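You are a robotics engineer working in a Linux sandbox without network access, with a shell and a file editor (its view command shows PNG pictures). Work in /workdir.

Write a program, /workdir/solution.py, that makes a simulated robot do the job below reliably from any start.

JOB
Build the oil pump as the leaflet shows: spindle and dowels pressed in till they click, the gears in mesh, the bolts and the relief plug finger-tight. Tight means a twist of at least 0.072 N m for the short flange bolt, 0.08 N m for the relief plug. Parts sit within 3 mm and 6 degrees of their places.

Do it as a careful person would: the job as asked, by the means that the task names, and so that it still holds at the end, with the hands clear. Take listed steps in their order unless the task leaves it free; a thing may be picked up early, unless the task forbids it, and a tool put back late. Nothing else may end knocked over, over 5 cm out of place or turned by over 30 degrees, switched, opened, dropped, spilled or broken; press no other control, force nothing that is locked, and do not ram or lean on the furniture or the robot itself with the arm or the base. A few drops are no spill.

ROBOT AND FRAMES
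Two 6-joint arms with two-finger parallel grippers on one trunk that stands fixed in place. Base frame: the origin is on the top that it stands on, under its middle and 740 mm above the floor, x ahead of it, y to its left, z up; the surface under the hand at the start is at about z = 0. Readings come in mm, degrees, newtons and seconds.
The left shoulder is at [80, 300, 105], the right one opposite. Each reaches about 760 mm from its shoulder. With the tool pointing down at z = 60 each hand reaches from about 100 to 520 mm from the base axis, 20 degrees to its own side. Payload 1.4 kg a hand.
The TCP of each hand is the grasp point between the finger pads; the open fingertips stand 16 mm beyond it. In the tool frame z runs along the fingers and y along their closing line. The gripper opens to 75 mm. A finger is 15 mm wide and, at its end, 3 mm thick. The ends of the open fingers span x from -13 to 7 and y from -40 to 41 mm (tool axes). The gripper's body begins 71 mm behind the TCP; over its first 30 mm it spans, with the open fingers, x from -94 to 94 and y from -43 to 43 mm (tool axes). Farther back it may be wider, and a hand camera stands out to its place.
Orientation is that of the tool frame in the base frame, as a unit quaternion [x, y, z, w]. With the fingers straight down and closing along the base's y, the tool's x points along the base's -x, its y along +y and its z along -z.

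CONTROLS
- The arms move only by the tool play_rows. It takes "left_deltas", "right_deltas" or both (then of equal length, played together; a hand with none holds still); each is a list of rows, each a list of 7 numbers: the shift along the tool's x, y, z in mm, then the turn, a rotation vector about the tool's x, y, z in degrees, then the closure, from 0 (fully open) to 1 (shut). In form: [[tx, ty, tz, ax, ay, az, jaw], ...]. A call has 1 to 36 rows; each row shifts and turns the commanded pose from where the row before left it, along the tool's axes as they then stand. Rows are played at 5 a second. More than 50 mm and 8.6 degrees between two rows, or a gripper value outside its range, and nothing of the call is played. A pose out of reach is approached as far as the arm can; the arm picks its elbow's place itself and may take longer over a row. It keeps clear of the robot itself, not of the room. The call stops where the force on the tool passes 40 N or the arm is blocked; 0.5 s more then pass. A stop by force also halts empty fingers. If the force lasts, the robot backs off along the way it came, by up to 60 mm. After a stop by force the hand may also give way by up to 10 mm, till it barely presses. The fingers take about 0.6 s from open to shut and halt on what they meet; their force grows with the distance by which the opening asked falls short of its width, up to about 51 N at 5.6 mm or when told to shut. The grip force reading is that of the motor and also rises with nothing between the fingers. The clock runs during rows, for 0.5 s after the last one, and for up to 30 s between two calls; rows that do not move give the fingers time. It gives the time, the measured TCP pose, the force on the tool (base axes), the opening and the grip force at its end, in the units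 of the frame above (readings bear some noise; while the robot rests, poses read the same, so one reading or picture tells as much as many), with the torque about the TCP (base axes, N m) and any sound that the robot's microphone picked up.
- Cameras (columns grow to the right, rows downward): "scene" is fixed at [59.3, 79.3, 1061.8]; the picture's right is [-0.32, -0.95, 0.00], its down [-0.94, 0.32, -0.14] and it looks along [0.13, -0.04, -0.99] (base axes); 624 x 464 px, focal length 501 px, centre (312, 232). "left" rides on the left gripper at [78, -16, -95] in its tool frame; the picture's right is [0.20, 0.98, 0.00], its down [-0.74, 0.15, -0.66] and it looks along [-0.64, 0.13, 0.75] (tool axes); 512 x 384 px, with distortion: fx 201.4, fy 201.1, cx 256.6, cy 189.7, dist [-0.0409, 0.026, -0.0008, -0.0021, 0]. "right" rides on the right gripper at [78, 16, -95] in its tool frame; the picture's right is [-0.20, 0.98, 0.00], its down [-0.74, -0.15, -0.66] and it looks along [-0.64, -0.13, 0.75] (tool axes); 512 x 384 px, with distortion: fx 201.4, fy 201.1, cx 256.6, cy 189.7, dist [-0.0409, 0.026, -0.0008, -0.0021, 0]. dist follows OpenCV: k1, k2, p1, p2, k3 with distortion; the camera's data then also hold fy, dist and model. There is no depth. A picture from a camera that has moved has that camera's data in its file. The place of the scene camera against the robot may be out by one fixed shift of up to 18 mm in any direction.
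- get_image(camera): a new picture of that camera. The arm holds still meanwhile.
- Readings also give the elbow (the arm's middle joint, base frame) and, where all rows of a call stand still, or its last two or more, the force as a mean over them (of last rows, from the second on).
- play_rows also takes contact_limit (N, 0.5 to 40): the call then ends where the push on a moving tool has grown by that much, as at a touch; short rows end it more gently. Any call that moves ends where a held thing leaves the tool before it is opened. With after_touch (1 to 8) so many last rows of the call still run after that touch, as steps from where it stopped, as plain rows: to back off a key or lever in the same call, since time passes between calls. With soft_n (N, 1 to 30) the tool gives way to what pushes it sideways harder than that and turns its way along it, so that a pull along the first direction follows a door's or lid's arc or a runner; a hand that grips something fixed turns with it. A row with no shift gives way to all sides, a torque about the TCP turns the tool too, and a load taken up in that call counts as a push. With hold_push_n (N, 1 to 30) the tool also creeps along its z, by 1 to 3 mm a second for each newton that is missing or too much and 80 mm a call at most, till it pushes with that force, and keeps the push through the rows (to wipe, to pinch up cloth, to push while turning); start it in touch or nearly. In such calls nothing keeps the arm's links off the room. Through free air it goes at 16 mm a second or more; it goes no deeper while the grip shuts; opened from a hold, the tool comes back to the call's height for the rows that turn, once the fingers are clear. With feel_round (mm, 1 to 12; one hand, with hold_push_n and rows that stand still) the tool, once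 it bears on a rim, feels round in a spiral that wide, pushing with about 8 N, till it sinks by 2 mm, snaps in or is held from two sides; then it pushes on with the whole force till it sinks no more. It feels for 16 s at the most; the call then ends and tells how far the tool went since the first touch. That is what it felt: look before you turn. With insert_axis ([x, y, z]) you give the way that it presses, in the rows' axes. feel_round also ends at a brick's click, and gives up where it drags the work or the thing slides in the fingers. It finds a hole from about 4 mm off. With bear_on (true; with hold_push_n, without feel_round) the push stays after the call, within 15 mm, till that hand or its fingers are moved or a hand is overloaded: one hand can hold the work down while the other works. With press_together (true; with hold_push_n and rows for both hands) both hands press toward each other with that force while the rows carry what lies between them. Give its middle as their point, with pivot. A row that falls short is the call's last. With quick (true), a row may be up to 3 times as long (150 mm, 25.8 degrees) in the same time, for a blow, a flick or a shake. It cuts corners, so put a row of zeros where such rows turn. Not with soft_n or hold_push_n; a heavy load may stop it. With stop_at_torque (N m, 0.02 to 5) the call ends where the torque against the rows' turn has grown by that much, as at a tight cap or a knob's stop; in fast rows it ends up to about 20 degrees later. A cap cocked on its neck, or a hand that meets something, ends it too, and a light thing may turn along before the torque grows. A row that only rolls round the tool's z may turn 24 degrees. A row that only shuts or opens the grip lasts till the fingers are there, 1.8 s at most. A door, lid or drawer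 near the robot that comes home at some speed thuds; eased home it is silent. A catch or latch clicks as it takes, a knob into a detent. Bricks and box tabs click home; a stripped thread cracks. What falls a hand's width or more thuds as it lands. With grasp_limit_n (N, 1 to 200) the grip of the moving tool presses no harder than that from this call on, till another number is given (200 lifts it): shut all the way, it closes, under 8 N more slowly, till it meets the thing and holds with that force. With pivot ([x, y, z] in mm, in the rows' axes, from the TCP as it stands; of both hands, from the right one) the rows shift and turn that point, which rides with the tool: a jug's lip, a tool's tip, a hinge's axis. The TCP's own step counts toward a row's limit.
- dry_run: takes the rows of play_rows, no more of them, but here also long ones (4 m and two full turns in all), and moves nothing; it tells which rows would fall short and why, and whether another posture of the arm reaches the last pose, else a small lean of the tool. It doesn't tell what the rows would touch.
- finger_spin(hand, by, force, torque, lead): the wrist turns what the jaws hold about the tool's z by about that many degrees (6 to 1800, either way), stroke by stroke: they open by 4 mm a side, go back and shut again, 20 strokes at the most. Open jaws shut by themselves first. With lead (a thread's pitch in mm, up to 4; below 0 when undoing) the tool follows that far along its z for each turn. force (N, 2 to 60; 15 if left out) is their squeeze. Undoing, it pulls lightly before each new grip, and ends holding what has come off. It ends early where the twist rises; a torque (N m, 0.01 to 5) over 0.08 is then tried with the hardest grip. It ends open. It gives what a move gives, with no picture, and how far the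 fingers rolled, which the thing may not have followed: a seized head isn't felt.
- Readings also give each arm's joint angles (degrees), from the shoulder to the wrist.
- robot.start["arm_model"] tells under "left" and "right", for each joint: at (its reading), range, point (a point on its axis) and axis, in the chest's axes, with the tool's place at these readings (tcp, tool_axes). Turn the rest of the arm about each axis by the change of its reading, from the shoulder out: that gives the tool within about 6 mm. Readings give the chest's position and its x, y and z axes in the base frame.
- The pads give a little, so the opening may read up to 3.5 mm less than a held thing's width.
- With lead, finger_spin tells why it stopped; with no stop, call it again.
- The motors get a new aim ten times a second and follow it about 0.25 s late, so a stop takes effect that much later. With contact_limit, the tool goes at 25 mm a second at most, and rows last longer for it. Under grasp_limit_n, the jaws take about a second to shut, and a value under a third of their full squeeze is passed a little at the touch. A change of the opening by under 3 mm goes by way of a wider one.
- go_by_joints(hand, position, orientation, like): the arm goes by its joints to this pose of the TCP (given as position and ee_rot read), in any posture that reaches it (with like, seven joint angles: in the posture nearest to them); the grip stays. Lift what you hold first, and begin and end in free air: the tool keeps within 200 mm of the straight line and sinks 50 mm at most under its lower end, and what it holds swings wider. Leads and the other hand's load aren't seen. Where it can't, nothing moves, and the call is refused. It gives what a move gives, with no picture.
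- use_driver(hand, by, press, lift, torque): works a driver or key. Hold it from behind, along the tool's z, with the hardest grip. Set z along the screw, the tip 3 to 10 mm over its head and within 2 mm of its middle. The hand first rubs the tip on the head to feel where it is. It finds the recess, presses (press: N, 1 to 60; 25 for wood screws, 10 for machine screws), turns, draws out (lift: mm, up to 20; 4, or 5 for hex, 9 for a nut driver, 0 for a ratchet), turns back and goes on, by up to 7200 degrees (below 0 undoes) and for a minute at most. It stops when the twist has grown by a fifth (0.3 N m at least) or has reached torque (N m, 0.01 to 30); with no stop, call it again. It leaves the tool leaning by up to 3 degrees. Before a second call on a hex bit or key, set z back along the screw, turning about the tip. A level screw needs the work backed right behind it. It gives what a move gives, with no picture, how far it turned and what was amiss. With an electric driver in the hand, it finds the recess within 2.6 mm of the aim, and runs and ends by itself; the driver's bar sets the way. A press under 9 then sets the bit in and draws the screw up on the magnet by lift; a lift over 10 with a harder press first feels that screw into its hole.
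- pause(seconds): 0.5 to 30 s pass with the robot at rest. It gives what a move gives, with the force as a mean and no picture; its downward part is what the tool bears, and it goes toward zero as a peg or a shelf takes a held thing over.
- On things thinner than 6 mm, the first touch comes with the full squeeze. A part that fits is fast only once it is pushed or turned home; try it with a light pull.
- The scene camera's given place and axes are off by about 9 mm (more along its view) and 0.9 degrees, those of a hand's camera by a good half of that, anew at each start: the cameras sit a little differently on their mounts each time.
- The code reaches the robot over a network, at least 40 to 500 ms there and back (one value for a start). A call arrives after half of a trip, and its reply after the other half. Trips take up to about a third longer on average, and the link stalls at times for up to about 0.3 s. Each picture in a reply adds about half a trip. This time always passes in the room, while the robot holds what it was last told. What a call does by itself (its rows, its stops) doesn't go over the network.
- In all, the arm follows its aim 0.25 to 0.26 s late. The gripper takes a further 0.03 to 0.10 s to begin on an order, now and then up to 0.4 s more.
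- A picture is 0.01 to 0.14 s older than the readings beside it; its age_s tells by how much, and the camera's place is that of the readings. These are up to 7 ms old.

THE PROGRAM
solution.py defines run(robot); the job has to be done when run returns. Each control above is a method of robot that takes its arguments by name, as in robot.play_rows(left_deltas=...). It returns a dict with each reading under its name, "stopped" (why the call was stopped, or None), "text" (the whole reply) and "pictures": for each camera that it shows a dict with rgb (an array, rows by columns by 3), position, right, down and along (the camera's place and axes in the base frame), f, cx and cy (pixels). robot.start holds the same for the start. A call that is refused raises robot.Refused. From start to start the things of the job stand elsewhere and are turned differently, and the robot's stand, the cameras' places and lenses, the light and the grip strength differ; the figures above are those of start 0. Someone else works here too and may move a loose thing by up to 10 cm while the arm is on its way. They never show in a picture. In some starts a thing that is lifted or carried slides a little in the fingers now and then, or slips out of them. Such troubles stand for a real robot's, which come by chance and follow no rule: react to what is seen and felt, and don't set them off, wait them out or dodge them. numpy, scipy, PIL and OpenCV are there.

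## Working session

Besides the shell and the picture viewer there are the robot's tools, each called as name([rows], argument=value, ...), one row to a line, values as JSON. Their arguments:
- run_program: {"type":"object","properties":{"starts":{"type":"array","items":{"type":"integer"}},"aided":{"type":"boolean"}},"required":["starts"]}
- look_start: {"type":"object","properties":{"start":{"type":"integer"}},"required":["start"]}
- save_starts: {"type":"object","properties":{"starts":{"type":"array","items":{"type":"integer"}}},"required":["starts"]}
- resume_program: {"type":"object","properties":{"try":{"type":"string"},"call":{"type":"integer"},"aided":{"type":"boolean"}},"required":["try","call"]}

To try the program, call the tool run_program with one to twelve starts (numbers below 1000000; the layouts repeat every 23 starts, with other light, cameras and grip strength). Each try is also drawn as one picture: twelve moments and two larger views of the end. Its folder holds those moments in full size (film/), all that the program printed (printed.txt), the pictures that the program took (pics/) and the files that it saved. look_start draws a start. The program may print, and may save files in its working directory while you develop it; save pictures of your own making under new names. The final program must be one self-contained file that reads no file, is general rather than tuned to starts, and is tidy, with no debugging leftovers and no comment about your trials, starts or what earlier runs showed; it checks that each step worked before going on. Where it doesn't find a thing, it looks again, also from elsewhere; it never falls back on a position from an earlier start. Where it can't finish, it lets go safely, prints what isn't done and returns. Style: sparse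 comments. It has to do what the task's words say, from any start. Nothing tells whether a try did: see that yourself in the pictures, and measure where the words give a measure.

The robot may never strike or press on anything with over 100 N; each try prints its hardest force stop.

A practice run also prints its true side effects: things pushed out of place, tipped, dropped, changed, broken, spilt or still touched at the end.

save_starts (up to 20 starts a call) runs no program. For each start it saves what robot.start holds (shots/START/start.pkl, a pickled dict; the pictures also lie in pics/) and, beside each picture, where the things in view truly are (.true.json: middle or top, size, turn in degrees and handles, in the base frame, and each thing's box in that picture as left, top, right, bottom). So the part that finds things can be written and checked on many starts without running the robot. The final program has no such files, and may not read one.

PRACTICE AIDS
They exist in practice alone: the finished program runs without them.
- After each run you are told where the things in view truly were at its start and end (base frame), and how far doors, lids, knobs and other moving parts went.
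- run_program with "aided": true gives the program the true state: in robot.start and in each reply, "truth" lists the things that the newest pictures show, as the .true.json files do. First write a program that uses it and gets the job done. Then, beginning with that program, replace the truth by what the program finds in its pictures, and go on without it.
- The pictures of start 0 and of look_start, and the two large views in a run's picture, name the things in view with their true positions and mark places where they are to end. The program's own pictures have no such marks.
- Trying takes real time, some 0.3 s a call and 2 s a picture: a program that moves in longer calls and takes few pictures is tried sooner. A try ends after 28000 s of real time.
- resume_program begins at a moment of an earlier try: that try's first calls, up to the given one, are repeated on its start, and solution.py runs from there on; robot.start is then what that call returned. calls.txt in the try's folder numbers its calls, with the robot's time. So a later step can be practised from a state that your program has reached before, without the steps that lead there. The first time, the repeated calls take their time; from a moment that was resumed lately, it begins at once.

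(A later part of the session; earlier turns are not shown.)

```bash
cd /workdir; cat src/a_kin.py src/b_room.py src/f_arm.py
```

```text
import collections
import contextlib
import copy
import functools
import itertools
import math

import cv2
import numpy as np
from scipy import ndimage, optimize
from scipy.spatial.transform import Rotation

DEG = math.pi / 180
UP = np.array([0.0, 0.0, 1.0])
FLIP = np.diag([-1.0, 1.0, -1.0])
HALF_TURN = np.diag([-1.0, -1.0, 1.0, 1.0])
SIDES = ("left", "right")


# ---------------------------------------------------------------- geometry

def rot(vector):
    return cv2.Rodrigues(np.array(vector, float))[0]


def rot_z(angle):
    c, s = math.cos(angle), math.sin(angle)
    return np.array([[c, -s, 0.0], [s, c, 0.0], [0.0, 0.0, 1.0]])


def rot_log(matrix):
    return Rotation.from_matrix(matrix).as_rotvec()


def frame(position=(0, 0, 0), rotation=None):
    out = np.eye(4)
    out[:3, 3] = position
    if rotation is not None:
        out[:3, :3] = rotation
    return out


def inverse(pose):
    return frame(-pose[:3, :3].T @ pose[:3, 3], pose[:3, :3].T)


def apply(pose, points):
    return np.asarray(points, float) @ pose[:3, :3].T + pose[:3, 3]


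def shifted(pose, by):
    return frame(pose[:3, 3] + by, pose[:3, :3])


def twist(six):
    return frame(six[:3], rot(six[3:6]))


def unit(vector):
    return vector / (np.linalg.norm(vector, axis=-1, keepdims=True) + 1e-12)


def length(vector):
    return np.linalg.norm(vector, axis=-1)


def wrap(angle, period=2 * math.pi):
    return (angle + period / 2) % period - period / 2


def heading(pose):
    return math.atan2(pose[1, 0], pose[0, 0])


def hand_down(position, yaw, lean=0.0):
    """Tool pose whose camera looks towards yaw; lean swings the fingers that way."""
    return frame(position, rot_z(yaw) @ rot([0, -lean, 0]) @ FLIP)


# -------------------------------------------------------------- kinematics

BASES = {"left": np.array([60.0, 300.0, 0.0]), "right": np.array([60.0, -300.0, 0.0])}
LINKS = np.array([[0, 0, 105], [20, 0, 0], [0, 0, 264], [-60, 0, 245], [0, 0, 74], [0, 0, 0.0]])
JOINT_AXES = np.array([[0, 0, 1], [0, 1, 0], [0, 1, 0], [0, 1, 0], [-1, 0, 0], [0, 0, -1.0]])
WRIST_TO_TCP = np.array([44.0, 0.0, 166.3])
TIP = np.array([-2.0, 0.0, 16.0])
JOINT_LOW = np.array([-148, -88, 27, -88, -88, -118]) * DEG
JOINT_HIGH = np.array([148, 118, 175, 88, 88, 118]) * DEG


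def joints_from_reading(side, angles):
    sign = 1 if side == "left" else -1
    a = np.array(angles, float)
    return np.array([-sign * a[0], a[1], a[3], a[4], sign * (a[5] - 90), sign * a[6]]) * DEG


def link_frames(side, joints):
    """Frames of the six links and of the tool, for one posture or a stack of them."""
    joints = np.asarray(joints, float)
    pose = np.broadcast_to(frame(BASES[side]), joints.shape[:-1] + (4, 4))
    frames = []
    for k, axis in enumerate(JOINT_AXES):
        main = int(np.argmax(abs(axis)))
        i, j = (main + 1) % 3, (main + 2) % 3
        angle = joints[..., k] * axis[main]
        step = np.broadcast_to(frame(LINKS[k]), pose.shape).copy()
        step[..., i, i] = step[..., j, j] = np.cos(angle)
        step[..., j, i] = np.sin(angle)
        step[..., i, j] = -np.sin(angle)
        pose = pose @ step
        frames.append(pose)
    return np.stack(frames + [pose @ frame(WRIST_TO_TCP)], axis=-3)


def forward(side, joints):
    return link_frames(side, joints)[..., 6, :, :]


def solve_joints(side, pose):
    """The elbow-up posture for a tool pose, or None beyond the arm's length."""
    wrist = apply(pose, -WRIST_TO_TCP) - BASES[side]
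    yaw = math.atan2(wrist[1], wrist[0])
    r = rot_z(-yaw) @ pose[:3, :3] @ FLIP
    pitch = math.atan2(r[0, 2], r[2, 2])
    roll = -math.asin(max(-1.0, min(1.0, r[1, 2])))
    spin = math.atan2(r[1, 0], r[1, 1])
    out = math.hypot(wrist[0], wrist[1]) + 74 * math.sin(pitch) - 20
    up = wrist[2] + 74 * math.cos(pitch) - 105
    upper, fore = 264.0, math.hypot(60, 245)
    cosine = (out * out + up * up - upper * upper - fore * fore) / (2 * upper * fore)
    if abs(cosine) >= 1:
        return None
    bend = math.acos(cosine)
    shoulder = math.atan2(out, up) - math.atan2(fore * math.sin(bend), upper + fore * cosine)
    elbow = bend + math.atan2(60, 245)
    return np.array([yaw, shoulder, elbow, math.pi + pitch - shoulder - elbow, roll, spin])


def joint_margin(joints):
    return float(min(((joints - JOINT_LOW) / [1, 1, 2, 1, 1, 1]).min(), (JOINT_HIGH - joints).min()))


# ---------------------------------------------------- obstacles and routes

def arm_spheres(side, opening, load=()):
    """Rows of link number, centre in that link's frame and radius."""
    half, off = opening / 2, (-16 if side == "left" else 16)
    rows = [(0, 0, 0, -75, 39), (0, 18, 0, -20, 46)]
    rows += [(1, 0, 0, z, 33) for z in (20, 60, 105, 155, 205)] + [(1, 0, 0, 264, 52), (2, -55, 0, 55, 48)]
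    rows += [(2, -60, 0, z, 34) for z in (110, 155, 200)] + [(3, 0, 0, 0, 42), (3, -62, 0, 68, 38)]
    rows += [(6, -44, 0, -166, 36), (6, -44, 0, -125, 36), (6, -44, 0, -95, 40)]
    rows += [(6, 86, off, -103, 19), (6, 55, off, -108, 12), (6, 25, off / 2, -112, 12)]
    for s in (-1, 1):
        rows += [(6, -62, s * 30, -82, 25), (6, -20, s * 30, -80, 22), (6, -55, s * (half + 32), -66, 20),
                 (6, -28, s * (half + 20), -52, 20), (6, -4, s * (half + 13), -54, 14)]
        for z, back, radius in ((14, -9, 2), (6, -15, 2.5), (-4, -22, 3.5), (-16, -32, 5), (-32, -46, 9)):
            rows += [(6, x, s * (half + radius - 0.5), z, radius) for x in np.linspace(back + radius, 6.5 - radius, 3)]
    return np.array(rows + [(6, *sphere) for sphere in load], float)


def sphere_centres(side, joints, spheres):
    frames = link_frames(side, joints)[..., spheres[:, 0].astype(int), :, :]
    return np.einsum("...ij,...j->...i", frames[..., :3, :3], spheres[:, 1:4]) + frames[..., :3, 3]


def outside(a, b):
    """The distance from the overlap of two shapes at right angles, given those from each."""
    return np.hypot(np.maximum(a, 0), np.maximum(b, 0)) + np.minimum(np.maximum(a, b), 0)


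def slab_distance(points, slabs):
    """Each slab is the inverse of its middle's pose and its half sizes with the corners' radius."""
    poses, sizes = (np.array(column) for column in zip(*slabs))
    local = np.tensordot(points, poses[:, :3, :3], (-1, -1)) + poses[:, :3, 3]
    x, y, z = np.moveaxis(abs(local) - sizes[:, :3], -1, 0)
    return outside(outside(x + sizes[:, 3], y + sizes[:, 3]) - sizes[:, 3], z).min(-1)


def sphere_gap(a, radii_a, b, radii_b):
    return (length(a[..., :, None, :] - b[..., None, :, :]) - radii_a[:, None] - radii_b).min((-1, -2))


def leaflet_distance(points, pose):
    """The pose is the middle of the leaflet's foot line, with y pointing behind it."""
    x, y, z = np.moveaxis(apply(inverse(pose), points), -1, 0)
    return outside(abs(x) - 215, np.maximum(0.42 * z - 0.907 * y - 4, z - 270))


class Room:
    """What one arm has to keep clear of."""

    def __init__(self, model, spheres, other, slabs, leaflet=None, walls=(), floor=0.0):
        self.model, self.spheres, self.other, self.slabs = model, spheres, other, slabs
        self.leaflet, self.walls, self.floor = leaflet, walls, floor

    def clearance(self, joints):
        points, radii = self.model.centres(joints, self.spheres), self.spheres[:, 4]
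        trunk, hand, moving = self.spheres[:, 0] <= 1, self.spheres[:, 0] == 6, self.spheres[:, 0] >= 1
        outer = points[..., moving, :]
        gaps = [outer[..., 2] - np.where(radii[moving] < 4, self.floor, max(self.floor, 0)), slab_distance(outer, self.slabs)]
        gaps += [offset - outer[..., :2] @ normal for normal, offset in self.walls]
        if self.leaflet is not None:
            gaps.append(leaflet_distance(outer, self.leaflet))
        own = sphere_gap(points[..., hand, :], radii[hand], points[..., trunk, :], radii[trunk])
        return np.min([(np.min(gaps, 0) - radii[moving]).min(-1), 0.5 * own + 1, 0.6 * sphere_gap(points, radii, *self.other)], 0)

    def passable(self, a, b, margin):
        steps = np.linspace(a, b, 3 + int(abs(b - a).max() / (2.5 * DEG)))
        gaps = self.clearance(steps)
        away = np.minimum(gaps[0] + abs(steps - a).max(1) * 20, gaps[-1] + abs(steps - b).max(1) * 20)
        return bool((gaps >= np.minimum(margin, away - 2)).all())

    def route(self, start, goal, margin, random):
        """Postures from start to goal with clear straight joint moves between them, or None."""
        if self.passable(start, goal, margin):
            return [start, goal]
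        spread = np.array([14, 16, 22, 22, 12, 35]) * DEG
        vias = start + (goal - start) * random.random((500, 1))
        vias += random.normal(size=(500, 6)) * spread * random.uniform(0.3, 1.5, (500, 1))
        vias = np.clip(vias, JOINT_LOW + 5 * DEG, JOINT_HIGH - 4 * DEG)
        vias = vias[(self.clearance(vias) > margin) & (vias[:, 2] > 30 * DEG)]
        vias = vias[np.argsort(length((vias - start) / spread) + length((vias - goal) / spread))][:120]
        first, last = [], []
        for via in vias:
            ends = self.passable(start, via, margin), self.passable(via, goal, margin)
            if all(ends):
                return [start, via, goal]
            first += [via] * ends[0]
            last += [via] * ends[1]
        for a, b in itertools.product(first[:12], last[:12]):
            if self.passable(a, b, margin):
                return [start, a, b, goal]
        return None


# -------------------------------------------------------------------- arms

class Trouble(Exception):
    """Something didn't go as meant."""


class Detour(Trouble):
    """Nothing went wrong, but the work has to be planned anew."""


class Stuck(Exception):
    """The job can't be finished."""


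# hold: the part's pose in the tool's frame; attitude: for a part that was only pinched anyhow, how the hand stood
Load = collections.namedtuple("Load", "kind hold attitude", defaults=[None])

DITHER = np.outer([0.6, -0.5, 0.4, -0.3, 0.2, -0.1, 0, 0], [1, 1, -1, 1, 1, 1]) * DEG
STIFFNESS = np.array([80, 83, 59, 11, 11, 11]) * 1e3


def between(a, b, step, turn=8.0):
    """Poses on the straight way from a to b, without a."""
    shift, swing = b[:3, 3] - a[:3, 3], rot_log(b[:3, :3] @ a[:3, :3].T)
    count = max(1, math.ceil(length(shift) / step), math.ceil(length(swing) / (turn * DEG)))
    return [frame(a[:3, 3] + s * shift, rot(s * swing) @ a[:3, :3]) for s in np.arange(1, count + 1) / count]


class Arm:
    """Moves one arm. Poses are true ones; commands are poses as the motors read them."""

    def __init__(self, rig, side):
        self.rig, self.side, self.model = rig, side, ArmModel(side)
        self.command, self.opening, self.load, self.barred = self.read_pose(), 75.0, None, []

    def is_barred(self, pose):
        return any(length((pose - other)[:3, 3]) < 10 and np.linalg.norm((pose - other)[:3, :3]) < 0.22 for other in self.barred)

    def reading(self, name):
        return np.asarray(self.rig.readings[f"{self.side}_{name}"], float)

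    def width(self):
        return float(self.reading("gripper_width"))

    def read_pose(self):
        return frame(self.reading("position"), Rotation.from_quat(self.reading("ee_rot")).as_matrix())

    def joints(self, command=None):
        joints = solve_joints(self.side, self.read_pose() if command is None else command)
        return joints_from_reading(self.side, self.reading("joint angles")) if joints is None else joints

    def posture(self, command=None):
        return self.model.true_joints(self.joints(command))

    def pose(self, command=None):
        return self.model.tool(self.posture(command))

    def aim(self, pose, force=0.0):
        """The command for a pose; with a force, the one that presses down so hard there."""
        posture = self.model.posture(shifted(pose, -force * UP), 30)
        if posture is None:
            raise Trouble(f"a pose is out of the {self.side} arm's reach")
        frames, push = link_frames(self.side, posture), -force / 2 * UP
        bend = joint_screws(frames).T @ np.r_[push, np.cross(apply(frames[6], TIP), push)] / STIFFNESS
        return forward(self.side, np.clip(self.model.readings(posture) + bend, JOINT_LOW - DEG, JOINT_HIGH + DEG))

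    def row(self, start, end):
        step = inverse(start) @ end
        return [*map(float, np.r_[step[:3, 3], rot_log(step[:3, :3]) / DEG]), 1 - self.opening / 75]

    def play(self, rows, **options):
        """Each row is a command, or an opening for the fingers. Tells whether no torque stop came."""
        deltas = []
        for row in rows:
            if np.ndim(row) == 0:
                row, self.opening = self.command, float(row)
            for command in between(self.command, row, 48, 25 if options.get("quick") else 8.5):
                deltas.append(self.row(self.command, command))
                self.command = command
        for k in range(0, len(deltas), 36):
            reply = self.rig.call("play_rows", **{f"{self.side}_deltas": deltas[k:k + 36]}, **options)
            stopped, short = reply["stopped"] or "", "out of reach" in reply["text"]
            lost = self.load is not None and ("left the tool" in stopped or self.width() < 3)
            if stopped or short or (lost and k + 36 < len(deltas)):
                self.command = self.read_pose()
            if lost:
                self.rig.bench.lose(self.load.kind, self.pose()[:3, 3], dropped=True)
                self.load = None
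                with contextlib.suppress(Trouble):
                    self.play([self.width() + 8])
                raise Trouble("it slipped from the fingers")
            if stopped and "torque grew" not in stopped:
                raise Trouble(stopped)
            if stopped or short:
                return not stopped
        return True

    def way_to(self, pose, step):
        return [self.aim(stop) for stop in between(self.pose(self.command), pose, step)]

    def line(self, pose, step=14.0, still=1):
        commands = self.way_to(pose, step)
        self.play(commands + commands[-1:] * still)

    def way_through(self, postures):
        stops, commands = [self.joints(self.command)] + [self.model.readings(posture) for posture in postures], []
        for a, b in zip(stops, stops[1:]):
            for count in itertools.count(1):
                poses = forward(self.side, np.linspace(a, b, count + 1))
                cosines = (np.einsum("kij,kij->k", poses[1:, :3, :3], poses[:-1, :3, :3]) - 1) / 2
                if length(np.diff(poses[:, :3, 3], axis=0)).max() < 42 and cosines.min() > math.cos(8.4 * DEG):
                    break
            commands += list(poses[1:])
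        return commands + commands[-1:] * 2

    def clear_of_itself(self, commands):
        truly = forward(self.side, self.posture(commands[-1]))
        stops = [self.command] + commands[::-1 - len(commands) // 35][::-1] + [truly]
        reply = self.rig.call("dry_run", **{f"{self.side}_deltas": [self.row(a, b) for a, b in zip(stops, stops[1:])]})
        return "would meet" not in reply["text"]

    def shake(self, commands):
        """Follows commands and shakes off the joints' friction at their end."""
        self.play(commands + list(forward(self.side, self.joints(commands[-1]) + DITHER)))

    def anchor(self, share):
        """Takes a share of the arm's miss for a standing error, which later moves then make up for."""
        joints = self.joints(self.command)
        self.command = forward(self.side, joints + share * (self.joints() - joints))

    def settle(self, pose, tolerance=1.2):
        for slack in (0, 0.2, 0.4, 0.7, 4):
            self.shake(self.way_to(pose, 14))
            miss = length((apply(self.pose(), TIP) - apply(pose, TIP)) * [1, 1, 0.6])
            if miss < tolerance + slack:
                return
            if miss > 9:
                break
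            self.anchor(3 / miss if miss > 4 else 0.4)
        self.barred.append(pose)
        raise Trouble(f"the {self.side} hand doesn't get to its place")

    def let_go(self, opening):
        self.load = None
        for rows in ([self.read_pose()] * 2, [opening]):
            with contextlib.suppress(Trouble):
                self.play(rows)
```

```bash
cd /workdir; cat src/h_bench.py
```

```text
# ------------------------------------------------------- what is on the bench

class Thing:
    """Its spot is replaced whenever it may have moved. The pose of a vague thing is no more than a guess."""

    def __init__(self, kind, pose, vague=False):
        self.kind, self.spot, self.vague = kind, Spot(pose), vague

    @property
    def pose(self):
        return self.spot.pose

    def middle(self):
        return self.kind.middle(self.pose)

    def tilt(self):
        return math.acos(np.clip(self.pose[2, 2], -1, 1))

    def yaw(self):
        return math.atan2(-self.pose[0, 1], self.pose[1, 1])


def mark_shows(view, kind, pose):
    """Above 0 if a pin's mark is where this pose has it, below 0 if it isn't, 0 if the picture can't tell."""
    facing, span, faint = (0.4, 0.5, 0) if kind is PLUNGER else (0.72, 2, 0.24)
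    mark = kind.mark.moved(pose)
    rays = view.pose[:3, 3] - mark.points
    mark = mark[((unit(rays) * mark.normals).sum(1) > facing) & (length(rays) < 260) & view.sees(view.project(mark.points))]
    if not len(mark.points):
        return 0
    shifts = np.array(list(itertools.product(np.arange(-span, span + 0.1, 0.5), repeat=2)))[:, None]
    on, *beside = (sample(view.cues, view.project(mark.points + s * mark.tangents) + shifts)[..., 0] for s in (0, 1, -1))
    return (on - np.maximum(*beside)).mean(1).max() - faint


def tell_ends(thing, views):
    kind, other = thing.kind, thing.pose @ frame(thing.kind.height * UP, np.diag([1.0, -1, -1]))
    if kind.mark and (kind is not PLUNGER or thing.tilt() > 1):
        if sum(mark_shows(view, kind, other) - mark_shows(view, kind, thing.pose) for view in views) > 0.05:
            thing.spot = Spot(other)


def shade(view, mask, points, value=0, grow=2):
    points = apply(inverse(view.pose), points)
    points = points[points[:, 2] > 0.42 * length(points[:, :2])]
    if len(points) > 2:
        paint(mask, view.pixels(points), value, grow)


def matlike(cues):
    dark, solid, yellow = np.moveaxis(cues, -1, 0)
    return 1 - np.clip(np.maximum(np.maximum(solid, dark - 0.15 + solid / 2) / 0.85, abs(yellow) / 0.35), 0, 1)


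def inside_by(outline, place):
    return cv2.pointPolygonTest(outline, (float(place[0]), float(place[1])), True)


def stroke(angle, half):
    end = np.rint(half * np.array([math.cos(angle), math.sin(angle)])).astype(int)
    return cv2.line(np.zeros((2 * half + 1,) * 2, np.uint8), half - end, half + end, 1)


def find_walls(view):
    """The mat's far edges as outward normals and offsets: the bench's back may rise there."""
    mat = (matlike(cv2.blur(view.cues, (5, 5))) > 0.6).astype(np.uint8)
    count, labels, stats, _ = cv2.connectedComponentsWithStats(cv2.morphologyEx(mat, cv2.MORPH_OPEN, np.ones((5, 5))))
    large = [k for k in range(1, count) if stats[k, cv2.CC_STAT_AREA] > 400]
    if not large:
        return []
    pixels = cv2.approxPolyDP(cv2.convexHull(np.argwhere(np.isin(labels, large))[:, ::-1]), 3, True)[:, 0].astype(float)
    corners, walls = view.on_plane(pixels, 0)[:, :2], []
    for k in range(len(corners)):
        normal = unit((corners[k] - corners[k - 1])[::-1] * [1, -1])
        normal *= np.sign(normal @ (corners[k] - corners.mean(0)))
        if normal[0] > 0.5 and length(corners[k] - corners[k - 1]) > 500 and view.sees((pixels[k] + pixels[k - 1]) / 2):
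            walls.append((normal, max(normal @ corners[k] + 30, 620)))
    return walls


def best_match(views, edges, poses, gap):
    """The pose at which edges agree best with many pictures, comparing so far to each side of them."""
    scores, usual = np.zeros(len(poses)), edges.moved(poses[len(poses) // 2])
    sides = np.array([[apply(pose, edges.points + s * edges.normals) for pose in poses] for s in (-gap, gap)])
    for view in views:
        inner, outer = view.project(sides)
        agree = np.clip(edge_contrast(sample(view.cues, inner), sample(view.cues, outer), edges.kinds), 0, 1)
        facing = ((view.pose[:3, 3] - usual.points) * usual.normals).sum(1) > 20
        scores += ((agree - 0.2) * view.sees(inner) * (facing | (edges.points[:, 2] > 0))).sum(1)
    return poses[scores.argmax()]


def fit_upright(views, edges, pose, span, turn):
    shifts, turns = np.linspace(-span, span, 17), np.unique(np.linspace(-turn, turn, 5))
    return best_match(views, edges, [pose @ frame((x, y, 0), rot_z(yaw)) for x in shifts for y in shifts for yaw in turns], span / 9)


class Bench:
    """Where things are, as far as the pictures have shown it."""

    CELL = 2.5
    GRID = ground_grid((-60, -720), (720, 720), CELL)
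    BALL = unit(np.vstack([np.eye(3), -np.eye(3), box_corners([-1] * 3, [1] * 3)])) * 1.15
    SHEET = np.array([(x, y, z) for x in range(-215, 216, 43) for z in range(0, 271, 30) for y in (0.463 * z - 5, 193 - 0.26 * z)])

    def __init__(self, models):
        self.models, self.sightings, self.things, self.fitted = models, [], [], []
        self.fixtures = [Thing(POLE, frame())] + [Thing(PLATE, frame(base)) for base in BASES.values()]
        self.leaflet, self.walls, self.mat = None, [], None
        self.clutter, self.from_clutter = np.zeros(self.GRID.shape[:2], np.uint8), None
        self.hints, self.letdowns, self.dropped_at = collections.defaultdict(list), [], None

    def all(self, kind):
        return [thing for thing in self.things if thing.kind is kind]

    def body(self):
        return self.all(BODY)[0]

    def missing(self, kind):
        return kind.count - len(self.all(kind)) - sum(other is kind for other, _ in self.fitted)

    def seat_of(self, kind):
        return next((seat for other, seat in self.fitted if other is kind), None)

    def lose(self, kind, place, dropped=False):
        self.hints[kind].append(place)
        if dropped:
            self.dropped_at = place

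    def forget(self, thing):
        """Gives up a thing that wasn't as it seemed."""
        self.things.remove(thing)
        self.letdowns.append(thing.middle())
        self.lose(thing.kind, thing.middle())

    def put(self, kind, pose):
        tilt = min(np.multiply(kind.tilts + (180,), DEG), key=lambda each: abs(math.cos(each) - pose[2, 2]))
        yaw = math.atan2(pose[1, 2], pose[0, 2]) if tilt else heading(pose)
        self.things.append(Thing(kind, kind.resting(kind.middle(pose) * [1, 1, 0], yaw, tilt)))

    def contents(self, without=None):
        items = [(thing.kind, thing.pose) for thing in self.things + self.fixtures if thing is not without]
        return items + [(kind, body.pose @ seat) for kind, seat in self.fitted for body in self.all(BODY) if body is not without]

    def slabs(self, without=None):
        return [slab for kind, pose in self.contents(without) for slab in (PLINTH if kind is PLATE else kind).slabs(pose)]

    def space_at(self, points, without=None):
        cells = (points - self.GRID[0, 0])[None, :, 1::-1] / self.CELL
        gaps = [slab_distance(points, self.slabs(without)), sample(self.from_clutter, cells)[0],
                [inside_by(self.mat, point) for point in points]]
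        return np.min(gaps + ([] if self.leaflet is None else [leaflet_distance(points, self.leaflet)]), 0)

    def edges(self, kind):
        if kind is not BODY:
            return kind.edges
        lid = self.seat_of(COVER)
        edges = BODY.edges if lid is None else COVER.edges.moved(lid) + TOWER_BORE
        for part, seat in self.fitted:
            if part in (BOLT, PLUG) or lid is None and part is not SPINDLE:
                edges = edges[length((edges.points - seat[:3, 3])[:, :2]) > part.box[:, 0].max() + 1]
        return edges

    def share_seen(self, view, thing, border=3):
        return view.sees(view.project(apply(thing.pose, self.edges(thing.kind).points)), border).mean()

    def prepare(self, view, without=None):
        """Gives a hand's picture its true pose and marks where it shows more than mat."""
        model = self.models[view.camera]
        view.pose = model.camera(view.joints)[0]
        view.free = np.ones_like(view.free)
        hide_gripper(view, model.mount)
        for hull in view.load.kind.hulls if view.load else ():
            paint(view.free, view.pixels(apply(inverse(model.mount) @ view.load.hold, hull)), 0, 4)
        view.plain = view.free.copy()
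        hulls = [apply(pose, hull) for kind, pose in self.contents(without) for hull in kind.hulls]
        for hull in hulls + ([] if self.leaflet is None else [apply(self.leaflet, self.SHEET)]):
            shade(view, view.plain, hull)
        self.hide_arms(view)

    def hide_arms(self, view):
        """Near the arms, all that hangs together with them in the picture counts as arm."""
        near, core = np.zeros((2, *view.free.shape), np.uint8)
        for side, joints in view.arms.items():
            spheres = np.vstack([arm_spheres(side, 40), (0, 18, 0, -5, 62)])
            spheres = spheres[(spheres[:, 4] > 15) & (spheres[:, 0] < (3 if side == view.camera else 7))]
            for centre, radius in zip(self.models[side].centres(self.models[side].true_joints(joints), spheres), spheres[:, 4]):
                shade(view, near, centre + radius * self.BALL, 1)
                shade(view, core, centre + 0.5 * min(radius, 45) * self.BALL, 1, 0)
        _, labels = cv2.connectedComponents(view.plain * (matlike(view.cues) < 0.6) * (abs(view.cues[..., 2]) < 0.25))
        arms = np.isin(labels, labels[(core > 0) & (labels > 0)]) | (np.bincount(labels.ravel()) > 2500)[labels] & (labels > 0)
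        view.plain[near * cv2.dilate(arms.astype(np.uint8), np.ones((7, 7))) > 0] = 0

    def sight(self, view, thing, doubt, span):
        """A sighting of a large thing near where it is thought to be, or None."""
        edges, pose = self.edges(thing.kind), inverse(view.pose) @ thing.pose
        if self.share_seen(view, thing) < 0.12 + doubt / 30 or length(pose[:3, 3]) > 480:
            return None
        bare = np.ones_like(view.free)
        for part, seat in self.fitted if thing.kind is BODY else ():
            for hull in (apply(seat, hull) for hull in part.hulls):
                if hull[:, 2].max() > 52:
                    paint(bare, view.pixels(apply(pose, np.maximum(hull, (-np.inf, -np.inf, 44)))), 0, 2)
        edges = edges[sample(bare, edges.in_picture(view, pose)[0][None])[0] > 0]
        pixels, normals = edges.in_picture(view, pose)
        spread = camera_spread(inverse(pose), doubt, doubt * DEG / 3)
        shift, _ = best_shift(view, pixels, normals, edges.kinds, span, 2)
        start = move_for_shift(view, pose, edges.points, shift, spread)
        move, information, found = fit_edges([(view, pose, edges)], spread, (7, 5, 4, 3, 2, 1.5), start)
        if found < (0.55 if thing.kind in (BODY, COVER) else 0.9):
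            return None
        return Sighting(view, thing.spot, pose @ twist(move), information)

    def locate(self, view, thing, point=(0, 0, 0)):
        """Corrects a thing's place from a close picture. Gives its pose, with a point of it where that picture has it, or None."""
        if thing.kind in SMALL:
            return self.locate_small(view, thing)
        trial = Thing(thing.kind, thing.pose)
        sighting = self.sight(view, trial, 3, 8)
        if sighting is None:
            trial.spot.pose, score = search(view, self.edges(thing.kind), thing.pose[:2, 3] - 125, thing.pose[:2, 3] + 125)
            sighting = self.sight(view, trial, 3, 8) if score > 0.5 else None
        if sighting is None:
            return None
        self.sightings.append(sighting)
        self.calibrate((30, 6, 4, 4))
        if sighting not in self.sightings:
            return None
        thing.spot, seen = trial.spot, self.models[view.camera].camera(view.joints)[0] @ sighting.pose
        return shifted(thing.pose, apply(seen, point) - apply(thing.pose, point))

    def locate_small(self, view, thing):
        kind, tilt = thing.kind, thing.tilt()
        self.prepare(view, thing)
        turns = np.arange(-2, 3) * kind.period / 5 if kind.period and not 0.1 < tilt < 3 else [0]
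        starts = [(*(thing.middle()[:2] + shift), 12 * (thing.yaw() + turn))
                  for turn in turns for shift in itertools.product((0, -2.5, 2.5), repeat=2)]
        posed = functools.partial(resting_pose, kind, tilt, 0)
        patch = Patch(view, thing.middle(), kind.radius + 22)
        numbers, score, most = fit_part(kind, [patch], posed, starts, [1.5, 1.5, 1.5])
        if score < 0.25 * most + 3 or length(numbers[:2] - thing.middle()[:2]) > 10:
            hidden = sample(view.plain, view.project(apply(thing.pose, kind.corners))[None]).mean() < 0.5
            return thing.pose if hidden and patch.compare(kind, thing.pose)[0] > -3 else None
        ray = unit(thing.middle() - view.pose[:3, 3])
        unsure = max(0, 1 - (ray[2] / 0.8) ** 2) * np.outer(unit(ray[:2]), unit(ray[:2]))  # a low view tells little of the distance
        numbers[:2] -= unsure @ (numbers[:2] - thing.middle()[:2])
        thing.spot = Spot(posed(numbers))
        tell_ends(thing, [view])
        return thing.pose

    def measure_load(self, view):
        """The load as it truly sits in the fingers. One picture can't tell a small lean from a shift."""
        (kind, hold, _), model, view = view.load, self.models[view.camera], copy.copy(view)
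        view.free = np.ones_like(view.free)
        hide_gripper(view, model.mount, 2)
        tip, part = inverse(model.mount) @ frame(TIP), frame(-TIP) @ hold

        def fit(slide, lean, play):
            spread = np.diag(np.square([0.3, 0.25, 0.3, 0.5 * DEG, play * DEG, (3 if kind.period == TOOTH else 0.5) * DEG]))
            spread[:3, :3] += np.outer(*[(1.2, 0, 1.2)] * 2)
            start = np.array([slide, 0, slide, 0, lean * DEG, 0])
            edges = Edges(kind.edges.points, kind.edges.normals, ANY) if kind is COVER else kind.silhouette(view, tip @ twist(start) @ part)
            move, _, found = fit_edges([(view, tip, edges.moved(part))], spread, (3, 2, 1.5, 1.5), start)
            return found - 0.02 * length(move[:3]) - 0.4 * abs(move[4]), move

        for leans, play in (((0, -7, 7), 2.5), ((0,), 0.25)):
            found, move = max((fit(slide, lean, play) for slide in (0, -1.5, 1.5, 3) for lean in leans), key=lambda each: each[0])
            if abs(move[4]) > 3.5 * DEG:
                break
        return Load(kind, frame(TIP) @ twist(move) @ part if found > 0.4 else hold)

    def read_teeth(self, view, kind):
        """Notes how a fitted gear's teeth stand. Tells whether they were seen."""
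        seat, angles = self.seat_of(kind), np.arange(0, 360, 4) * DEG
        points = seat[:3, 3] * [1, 1, 0] + np.array([rot_z(angle) @ (radius, 0, 34) for radius in (14, 15, 16, 17) for angle in angles])
        pixels = view.project(apply(self.body().pose, points))
        seen = view.sees(pixels)
        if seen.mean() < 0.4:
            return False
        light = -sample(view.cues, pixels[None])[0, seen, 0]
        wave = np.mean((light - light.mean()) * np.exp(9j * np.tile(angles, 4)[seen])) / (light.std() + 0.02)
        if abs(wave) > 0.25:
            seat[:3, :3] = rot_z(np.angle(-wave) / 9)
        return abs(wave) > 0.25

    def shows_plunger(self, view):
        pixels = view.project(apply(self.body().pose, ring(*TOWER_AXIS, 51, 4, ANY).points))
        return view.sees(pixels).all() and np.median(sample(view.cues, pixels[None])[0, :, 0]) > 0.5

    def shows_fitted(self, view, kind):
        if self.locate(view, self.body()) is None:
            return False
        return kind is COVER or (self.shows_plunger(view) if kind is PLUNGER else self.read_teeth(view, kind))

    def calibrate(self, rounds=(6, 4, 4)):
        if self.sightings:
            misfits = adjust(self.models, self.sightings, rounds)
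            self.sightings = [s for s, misfit in zip(self.sightings, misfits) if misfit < 40]

    def find_large(self, kind, views):
        best, score = None, 0.74
        for view in sorted(views, key=lambda view: abs(view.pose[1, 3])):
            if score < 0.88:
                middle = view.on_plane(view.centre - (0, 60), 0)[:2]
                best, score = max((best, score), search(view, self.edges(kind), middle - 240, middle + 240), key=lambda hit: hit[1])
        return best

    def find_leaflet(self, view):
        pose, score = search(view, leaflet_edges(), (300, -500), (750, 500), 4.0, np.arange(-160, -19, 1.5) * DEG)
        if score > 0.62:
            self.leaflet = pose

    def take_in(self, views):
        """Finds the large things in the first pictures and calibrates the arms on them."""
        for doubt, span, rounds in ((8, 40, (1000, 100, 20, 6, 4, 4)), (5, 20, (20, 6, 4, 4)), (3, 8, (6, 4, 4))):
            for view in views:
                self.prepare(view)
            for kind in LARGE:
                if self.missing(kind) and (pose := self.find_large(kind, views)) is not None:
                    self.things.append(Thing(kind, pose))
            large = [thing for thing in self.things if thing.kind in LARGE]
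            for thing in large if self.sightings else ():
                thing.spot.pose = best_match(views, thing.kind.edges, [thing.pose, thing.pose @ HALF_TURN], 1.8)
            self.sightings = [s for view in views for thing in large if (s := self.sight(view, thing, doubt, span))]
            self.calibrate(rounds)
            self.things = [thing for thing in self.things if any(s.spot is thing.spot for s in self.sightings)]
        for fixture in self.fixtures:
            fixture.spot.pose = fit_upright(views, fixture.kind.edges, fixture.pose, 20, 0)
        if self.leaflet is not None:
            for span, turn in ((96, 4 * DEG), (32, 2 * DEG), (12, 1 * DEG)):
                self.leaflet = fit_upright(views, leaflet_edges(), self.leaflet, span, turn)

    def strangeness(self, views, points):
        """For each point, the share of the pictures that show something unknown there, and their weight."""
        total = np.zeros(points.shape[:2] + (2,), np.float32)
        for view in views:
            mat, local = matlike(view.cues), apply(inverse(view.pose), points)
            telling = (view.plain > 0) | (mat > 0.6)
            weight = (local[..., 2] > 0.45 * length(local)) * (length(local) < 620) * (400 / length(local)) ** 2
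            total += sample(np.dstack([telling * (1 - mat), telling]).astype(np.float32), view.pixels(local)) * weight[..., None]
        return total[..., 0] / (total[..., 1] + 0.1), total[..., 1]

    def map_mat(self, views):
        share, weight = self.strangeness(views, self.GRID + 5 * UP)
        if self.mat is None:
            bare = cv2.erode(((share < 0.3) & (weight > 0.3)).astype(np.uint8), np.ones((9, 9)))
            self.mat = cv2.convexHull(self.GRID[bare > 0, :2].astype(np.float32))
        self.clutter[weight > 1] = share[weight > 1] > 0.6
        self.clutter[self.clutter > 0] = slab_distance(self.GRID[self.clutter > 0] + 5 * UP, self.slabs()) > 15
        clear = 1 - cv2.morphologyEx(self.clutter, cv2.MORPH_OPEN, np.ones((3, 3)))
        self.from_clutter = self.CELL * cv2.distanceTransform(clear, cv2.DIST_L2, 3)

    def unexplained(self, views, outline, level):
        """Places on a level surface where all pictures show something small that isn't known."""
        peaks = []
        for height in (5, 19, 37):
            share, _ = self.strangeness(views, self.GRID + (level + height) * UP)
            long = np.max([cv2.morphologyEx(share, cv2.MORPH_OPEN, stroke(k * 15 * DEG, 14)) for k in range(12)], 0)
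            peaks.append(cv2.GaussianBlur(share - long, (0, 0), 0.8))
        peak = np.max(peaks, 0)
        labels, count = ndimage.label((peak > 0.3) & (peak > 0.7 * cv2.dilate(peak, np.ones((7, 7)))))
        places = [self.GRID[labels == k].mean(0) for k in 1 + np.argsort(ndimage.minimum(-peak, labels, range(1, count + 1)))]
        return [place + level * UP for place in places if inside_by(outline, place) > 0 and self.could_rest(place + level * UP)]

    def could_rest(self, place):
        reach = min(length((place - base)[:2]) for base in BASES.values())
        return place[0] > -15 and reach < 625 and slab_distance(place + 6 * UP, self.slabs()) > 0.3

    def patches(self, views, place, radius, count=4):
        place = place + 15 * UP
        clear = [view for view in views if view.sees(view.project(place)) and length(view.pose[:3, 3] - place) < 620]
        around = place + 14 * self.BALL

        def worth(view):
            return sample(view.plain, view.project(around)[None]).mean() ** 2 / length(view.pose[:3, 3] - place)
        return [Patch(view, place, radius, 0.3 if len(views) == 1 else 0.5) for view in sorted(clear, key=worth)[-count:]]

    def identify(self, views, place, kinds):
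        """The small part that explains the pictures round a place best, after its quality."""
        def merit(fit):
            return fit[1] * (1.3 if self.missing(fit[3]) else 1)

        patches, tries = self.patches(views, place, 58), []
        for kind in kinds:
            for tilt in np.multiply(kind.tilts, DEG):
                yaws = np.arange(12) * 30 * DEG if 0 < tilt < 3 else np.arange(4) * kind.period / 4 if kind.period else [0]
                starts = [(*place[:2], 12 * yaw) for yaw in yaws]
                posed = functools.partial(resting_pose, kind, tilt, place[2])
                tries.append((*fit_part(kind, patches, posed, starts, [3, 3, 3], effort=20), kind, posed))
        fits = [(*fit_part(kind, patches, posed, [numbers + (0, 0, 12 * turn)], [3, 3, 3], effort=100), kind, posed)
                for numbers, _, _, kind, posed in sorted(tries, key=merit)[-5:]
                for turn in (0, math.pi)[:1 + (kind in (BOLT, DRIVE, PLUG) and abs(posed(numbers)[2, 2]) < 0.9)]]
        numbers, score, most, kind, posed = max(fits, key=merit)
        thing = Thing(kind, posed(numbers))
        tell_ends(thing, views)
        rays = [unit(patch.view.pose[:3, 3] - thing.middle()) for patch in patches if patch.compare(kind, thing.pose) @ (1, -0.2) > 1.5]
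        thing.vague = all(length(a - b) < 0.2 for a, b in itertools.combinations(rays, 2))
        letdowns = sum(length((other - thing.middle())[:2]) < 20 for other in self.letdowns)
        return score / (most + 15) * (length(numbers[:2] - place[:2]) < 22) - 0.1 * letdowns, thing

    def tell_gears(self, views, quality, thing, in_focus):
        """The gears look alike from afar. Of two that seem to be of one kind, the one seen closely is believed."""
        other, twins = GEARS[thing.kind is GEARS[0]], self.all(thing.kind)
        if self.missing(other) and twins and in_focus and not thing.vague:
            self.things.remove(twins[0])
            self.lose(other, twins[0].middle())
        elif self.missing(other) and not self.missing(thing.kind):
            quality, thing = self.identify(views, thing.middle() * [1, 1, 0], [other])
            thing.vague |= bool(twins)
        return quality, thing

    def find_small(self, views, focus=None):
        """Adds the missing small parts. One that shows faintly or from a single side is only a hint for a closer look."""
        for view in views:
            self.prepare(view)
        self.map_mat(views)
        found = []
        for place in self.unexplained(views, self.mat, 0):
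            if all(quality < 0.45 or length((thing.middle() - place)[:2]) > 12 for quality, thing in found):
                found.append(self.identify(views, place, [kind for kind in SMALL if self.missing(kind) or self.all(kind)]))
        for quality, thing in sorted(found, key=lambda hit: hit[1].vague - hit[0]):
            in_focus = focus is not None and length((thing.middle() - focus)[:2]) < 30
            if quality > 0.5 and thing.kind in GEARS and self.could_rest(thing.middle() * [1, 1, 0]):
                quality, thing = self.tell_gears(views, quality, thing, in_focus)
            if quality > 0.2 and self.missing(thing.kind) and self.could_rest(thing.middle() * [1, 1, 0]):
                if quality > 0.3 and (in_focus or not thing.vague):
                    self.things.append(thing)
                elif not in_focus and all(length(hint - thing.middle()) > 30 for hint in self.hints[thing.kind]):
                    self.hints[thing.kind].insert(0, thing.middle())
        for view in views:
            self.prepare(view)
        self.map_mat(views)

    def levelled(self, view):
        """A copy of a picture in which the bare tops of the large things look like the mat."""
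        view, tops = copy.copy(view), np.zeros_like(view.free)
        pieces = [(apply(pose, hull), kind, pose, k) for kind, pose in self.contents() for k, hull in enumerate(kind.hulls)]
        for hull, kind, pose, k in sorted(pieces, key=lambda piece: piece[0][:, 2].max()):
            shade(view, tops, hull)
            if kind in LARGE and k == 0:
                rim, *marks = kind.top
                shade(view, tops, apply(pose, rim.points - 2.5 * rim.normals), 1 + LARGE.index(kind), 0)
                for mark in marks:
                    shade(view, tops, apply(pose, mark.points + mark.normals))
        view.cues, view.plain = view.cues.copy(), view.plain.copy()
        for label in np.unique(tops * view.free)[1:]:
            top = tops * view.free == label
            cues = view.cues[top] - np.median(view.cues[top], 0)
            cues[:, 1] = np.clip(abs(cues[:, 0]) / 0.3 - 0.4, 0, 1)
            view.cues[top], view.plain[top] = cues, 1
        view.cues[view.plain == 0] = 0, 1, 0
        return view

    def find_stray(self, kind, views):
        """Looks for a small part on top of the large things."""
        views, found = [self.levelled(view) for view in views], []
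        for rim in (apply(pose, other.top[0].points) for other, pose in self.contents() if other in LARGE):
            outline = cv2.convexHull(rim[:, :2].astype(np.float32))
            found += [self.identify(views, place, [kind]) for place in self.unexplained(views, outline, rim[0, 2] + 0.5)]
        quality, thing = max((hit for hit in found if not hit[1].vague), key=lambda hit: hit[0], default=(0, None))
        if quality > 0.25:
            self.things.append(Thing(kind, thing.pose, vague=True))

    def find_again(self, kind, views, focus):
        if kind in SMALL:
            self.find_small(views, focus)
        elif (pose := self.find_large(kind, views)) is not None:
            self.things.append(Thing(kind, best_match(views, self.edges(kind), [pose, pose @ HALF_TURN], 1.8)))

    def sight_small(self, views):
        """Adds the small parts to what the arms are calibrated on."""
        for thing, view in itertools.product([thing for thing in self.things if thing.kind in SMALL], views):
            corners = view.project(apply(thing.pose, thing.kind.corners))
            if not view.sees(corners, 8).all() or length(view.pose[:3, 3] - thing.middle()) > 450:
                continue
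            self.prepare(view, thing)
            if sample(view.plain, corners[None]).min() == 0:
                continue
            ray = thing.middle() - view.pose[:3, 3]
            across = np.linalg.svd(ray[None])[2][1:]
            numbers, score, most = fit_part(thing.kind, [Patch(view, thing.middle(), thing.kind.radius + 20)],
                                            lambda shift: shifted(thing.pose, shift @ across), [(0, 0)], [1.5, 1.5], effort=60)
            if score > 0.5 * most:
                slope = np.hstack([across @ thing.pose[:3, :3], np.cross(thing.kind.height / 2 * UP, across @ thing.pose[:3, :3])])
                pose = inverse(view.pose) @ shifted(thing.pose, numbers @ across)
                self.sightings.append(Sighting(view, thing.spot, pose, slope.T @ slope * (view.focal[0] / 0.3 / length(ray)) ** 2))
        self.calibrate()
```

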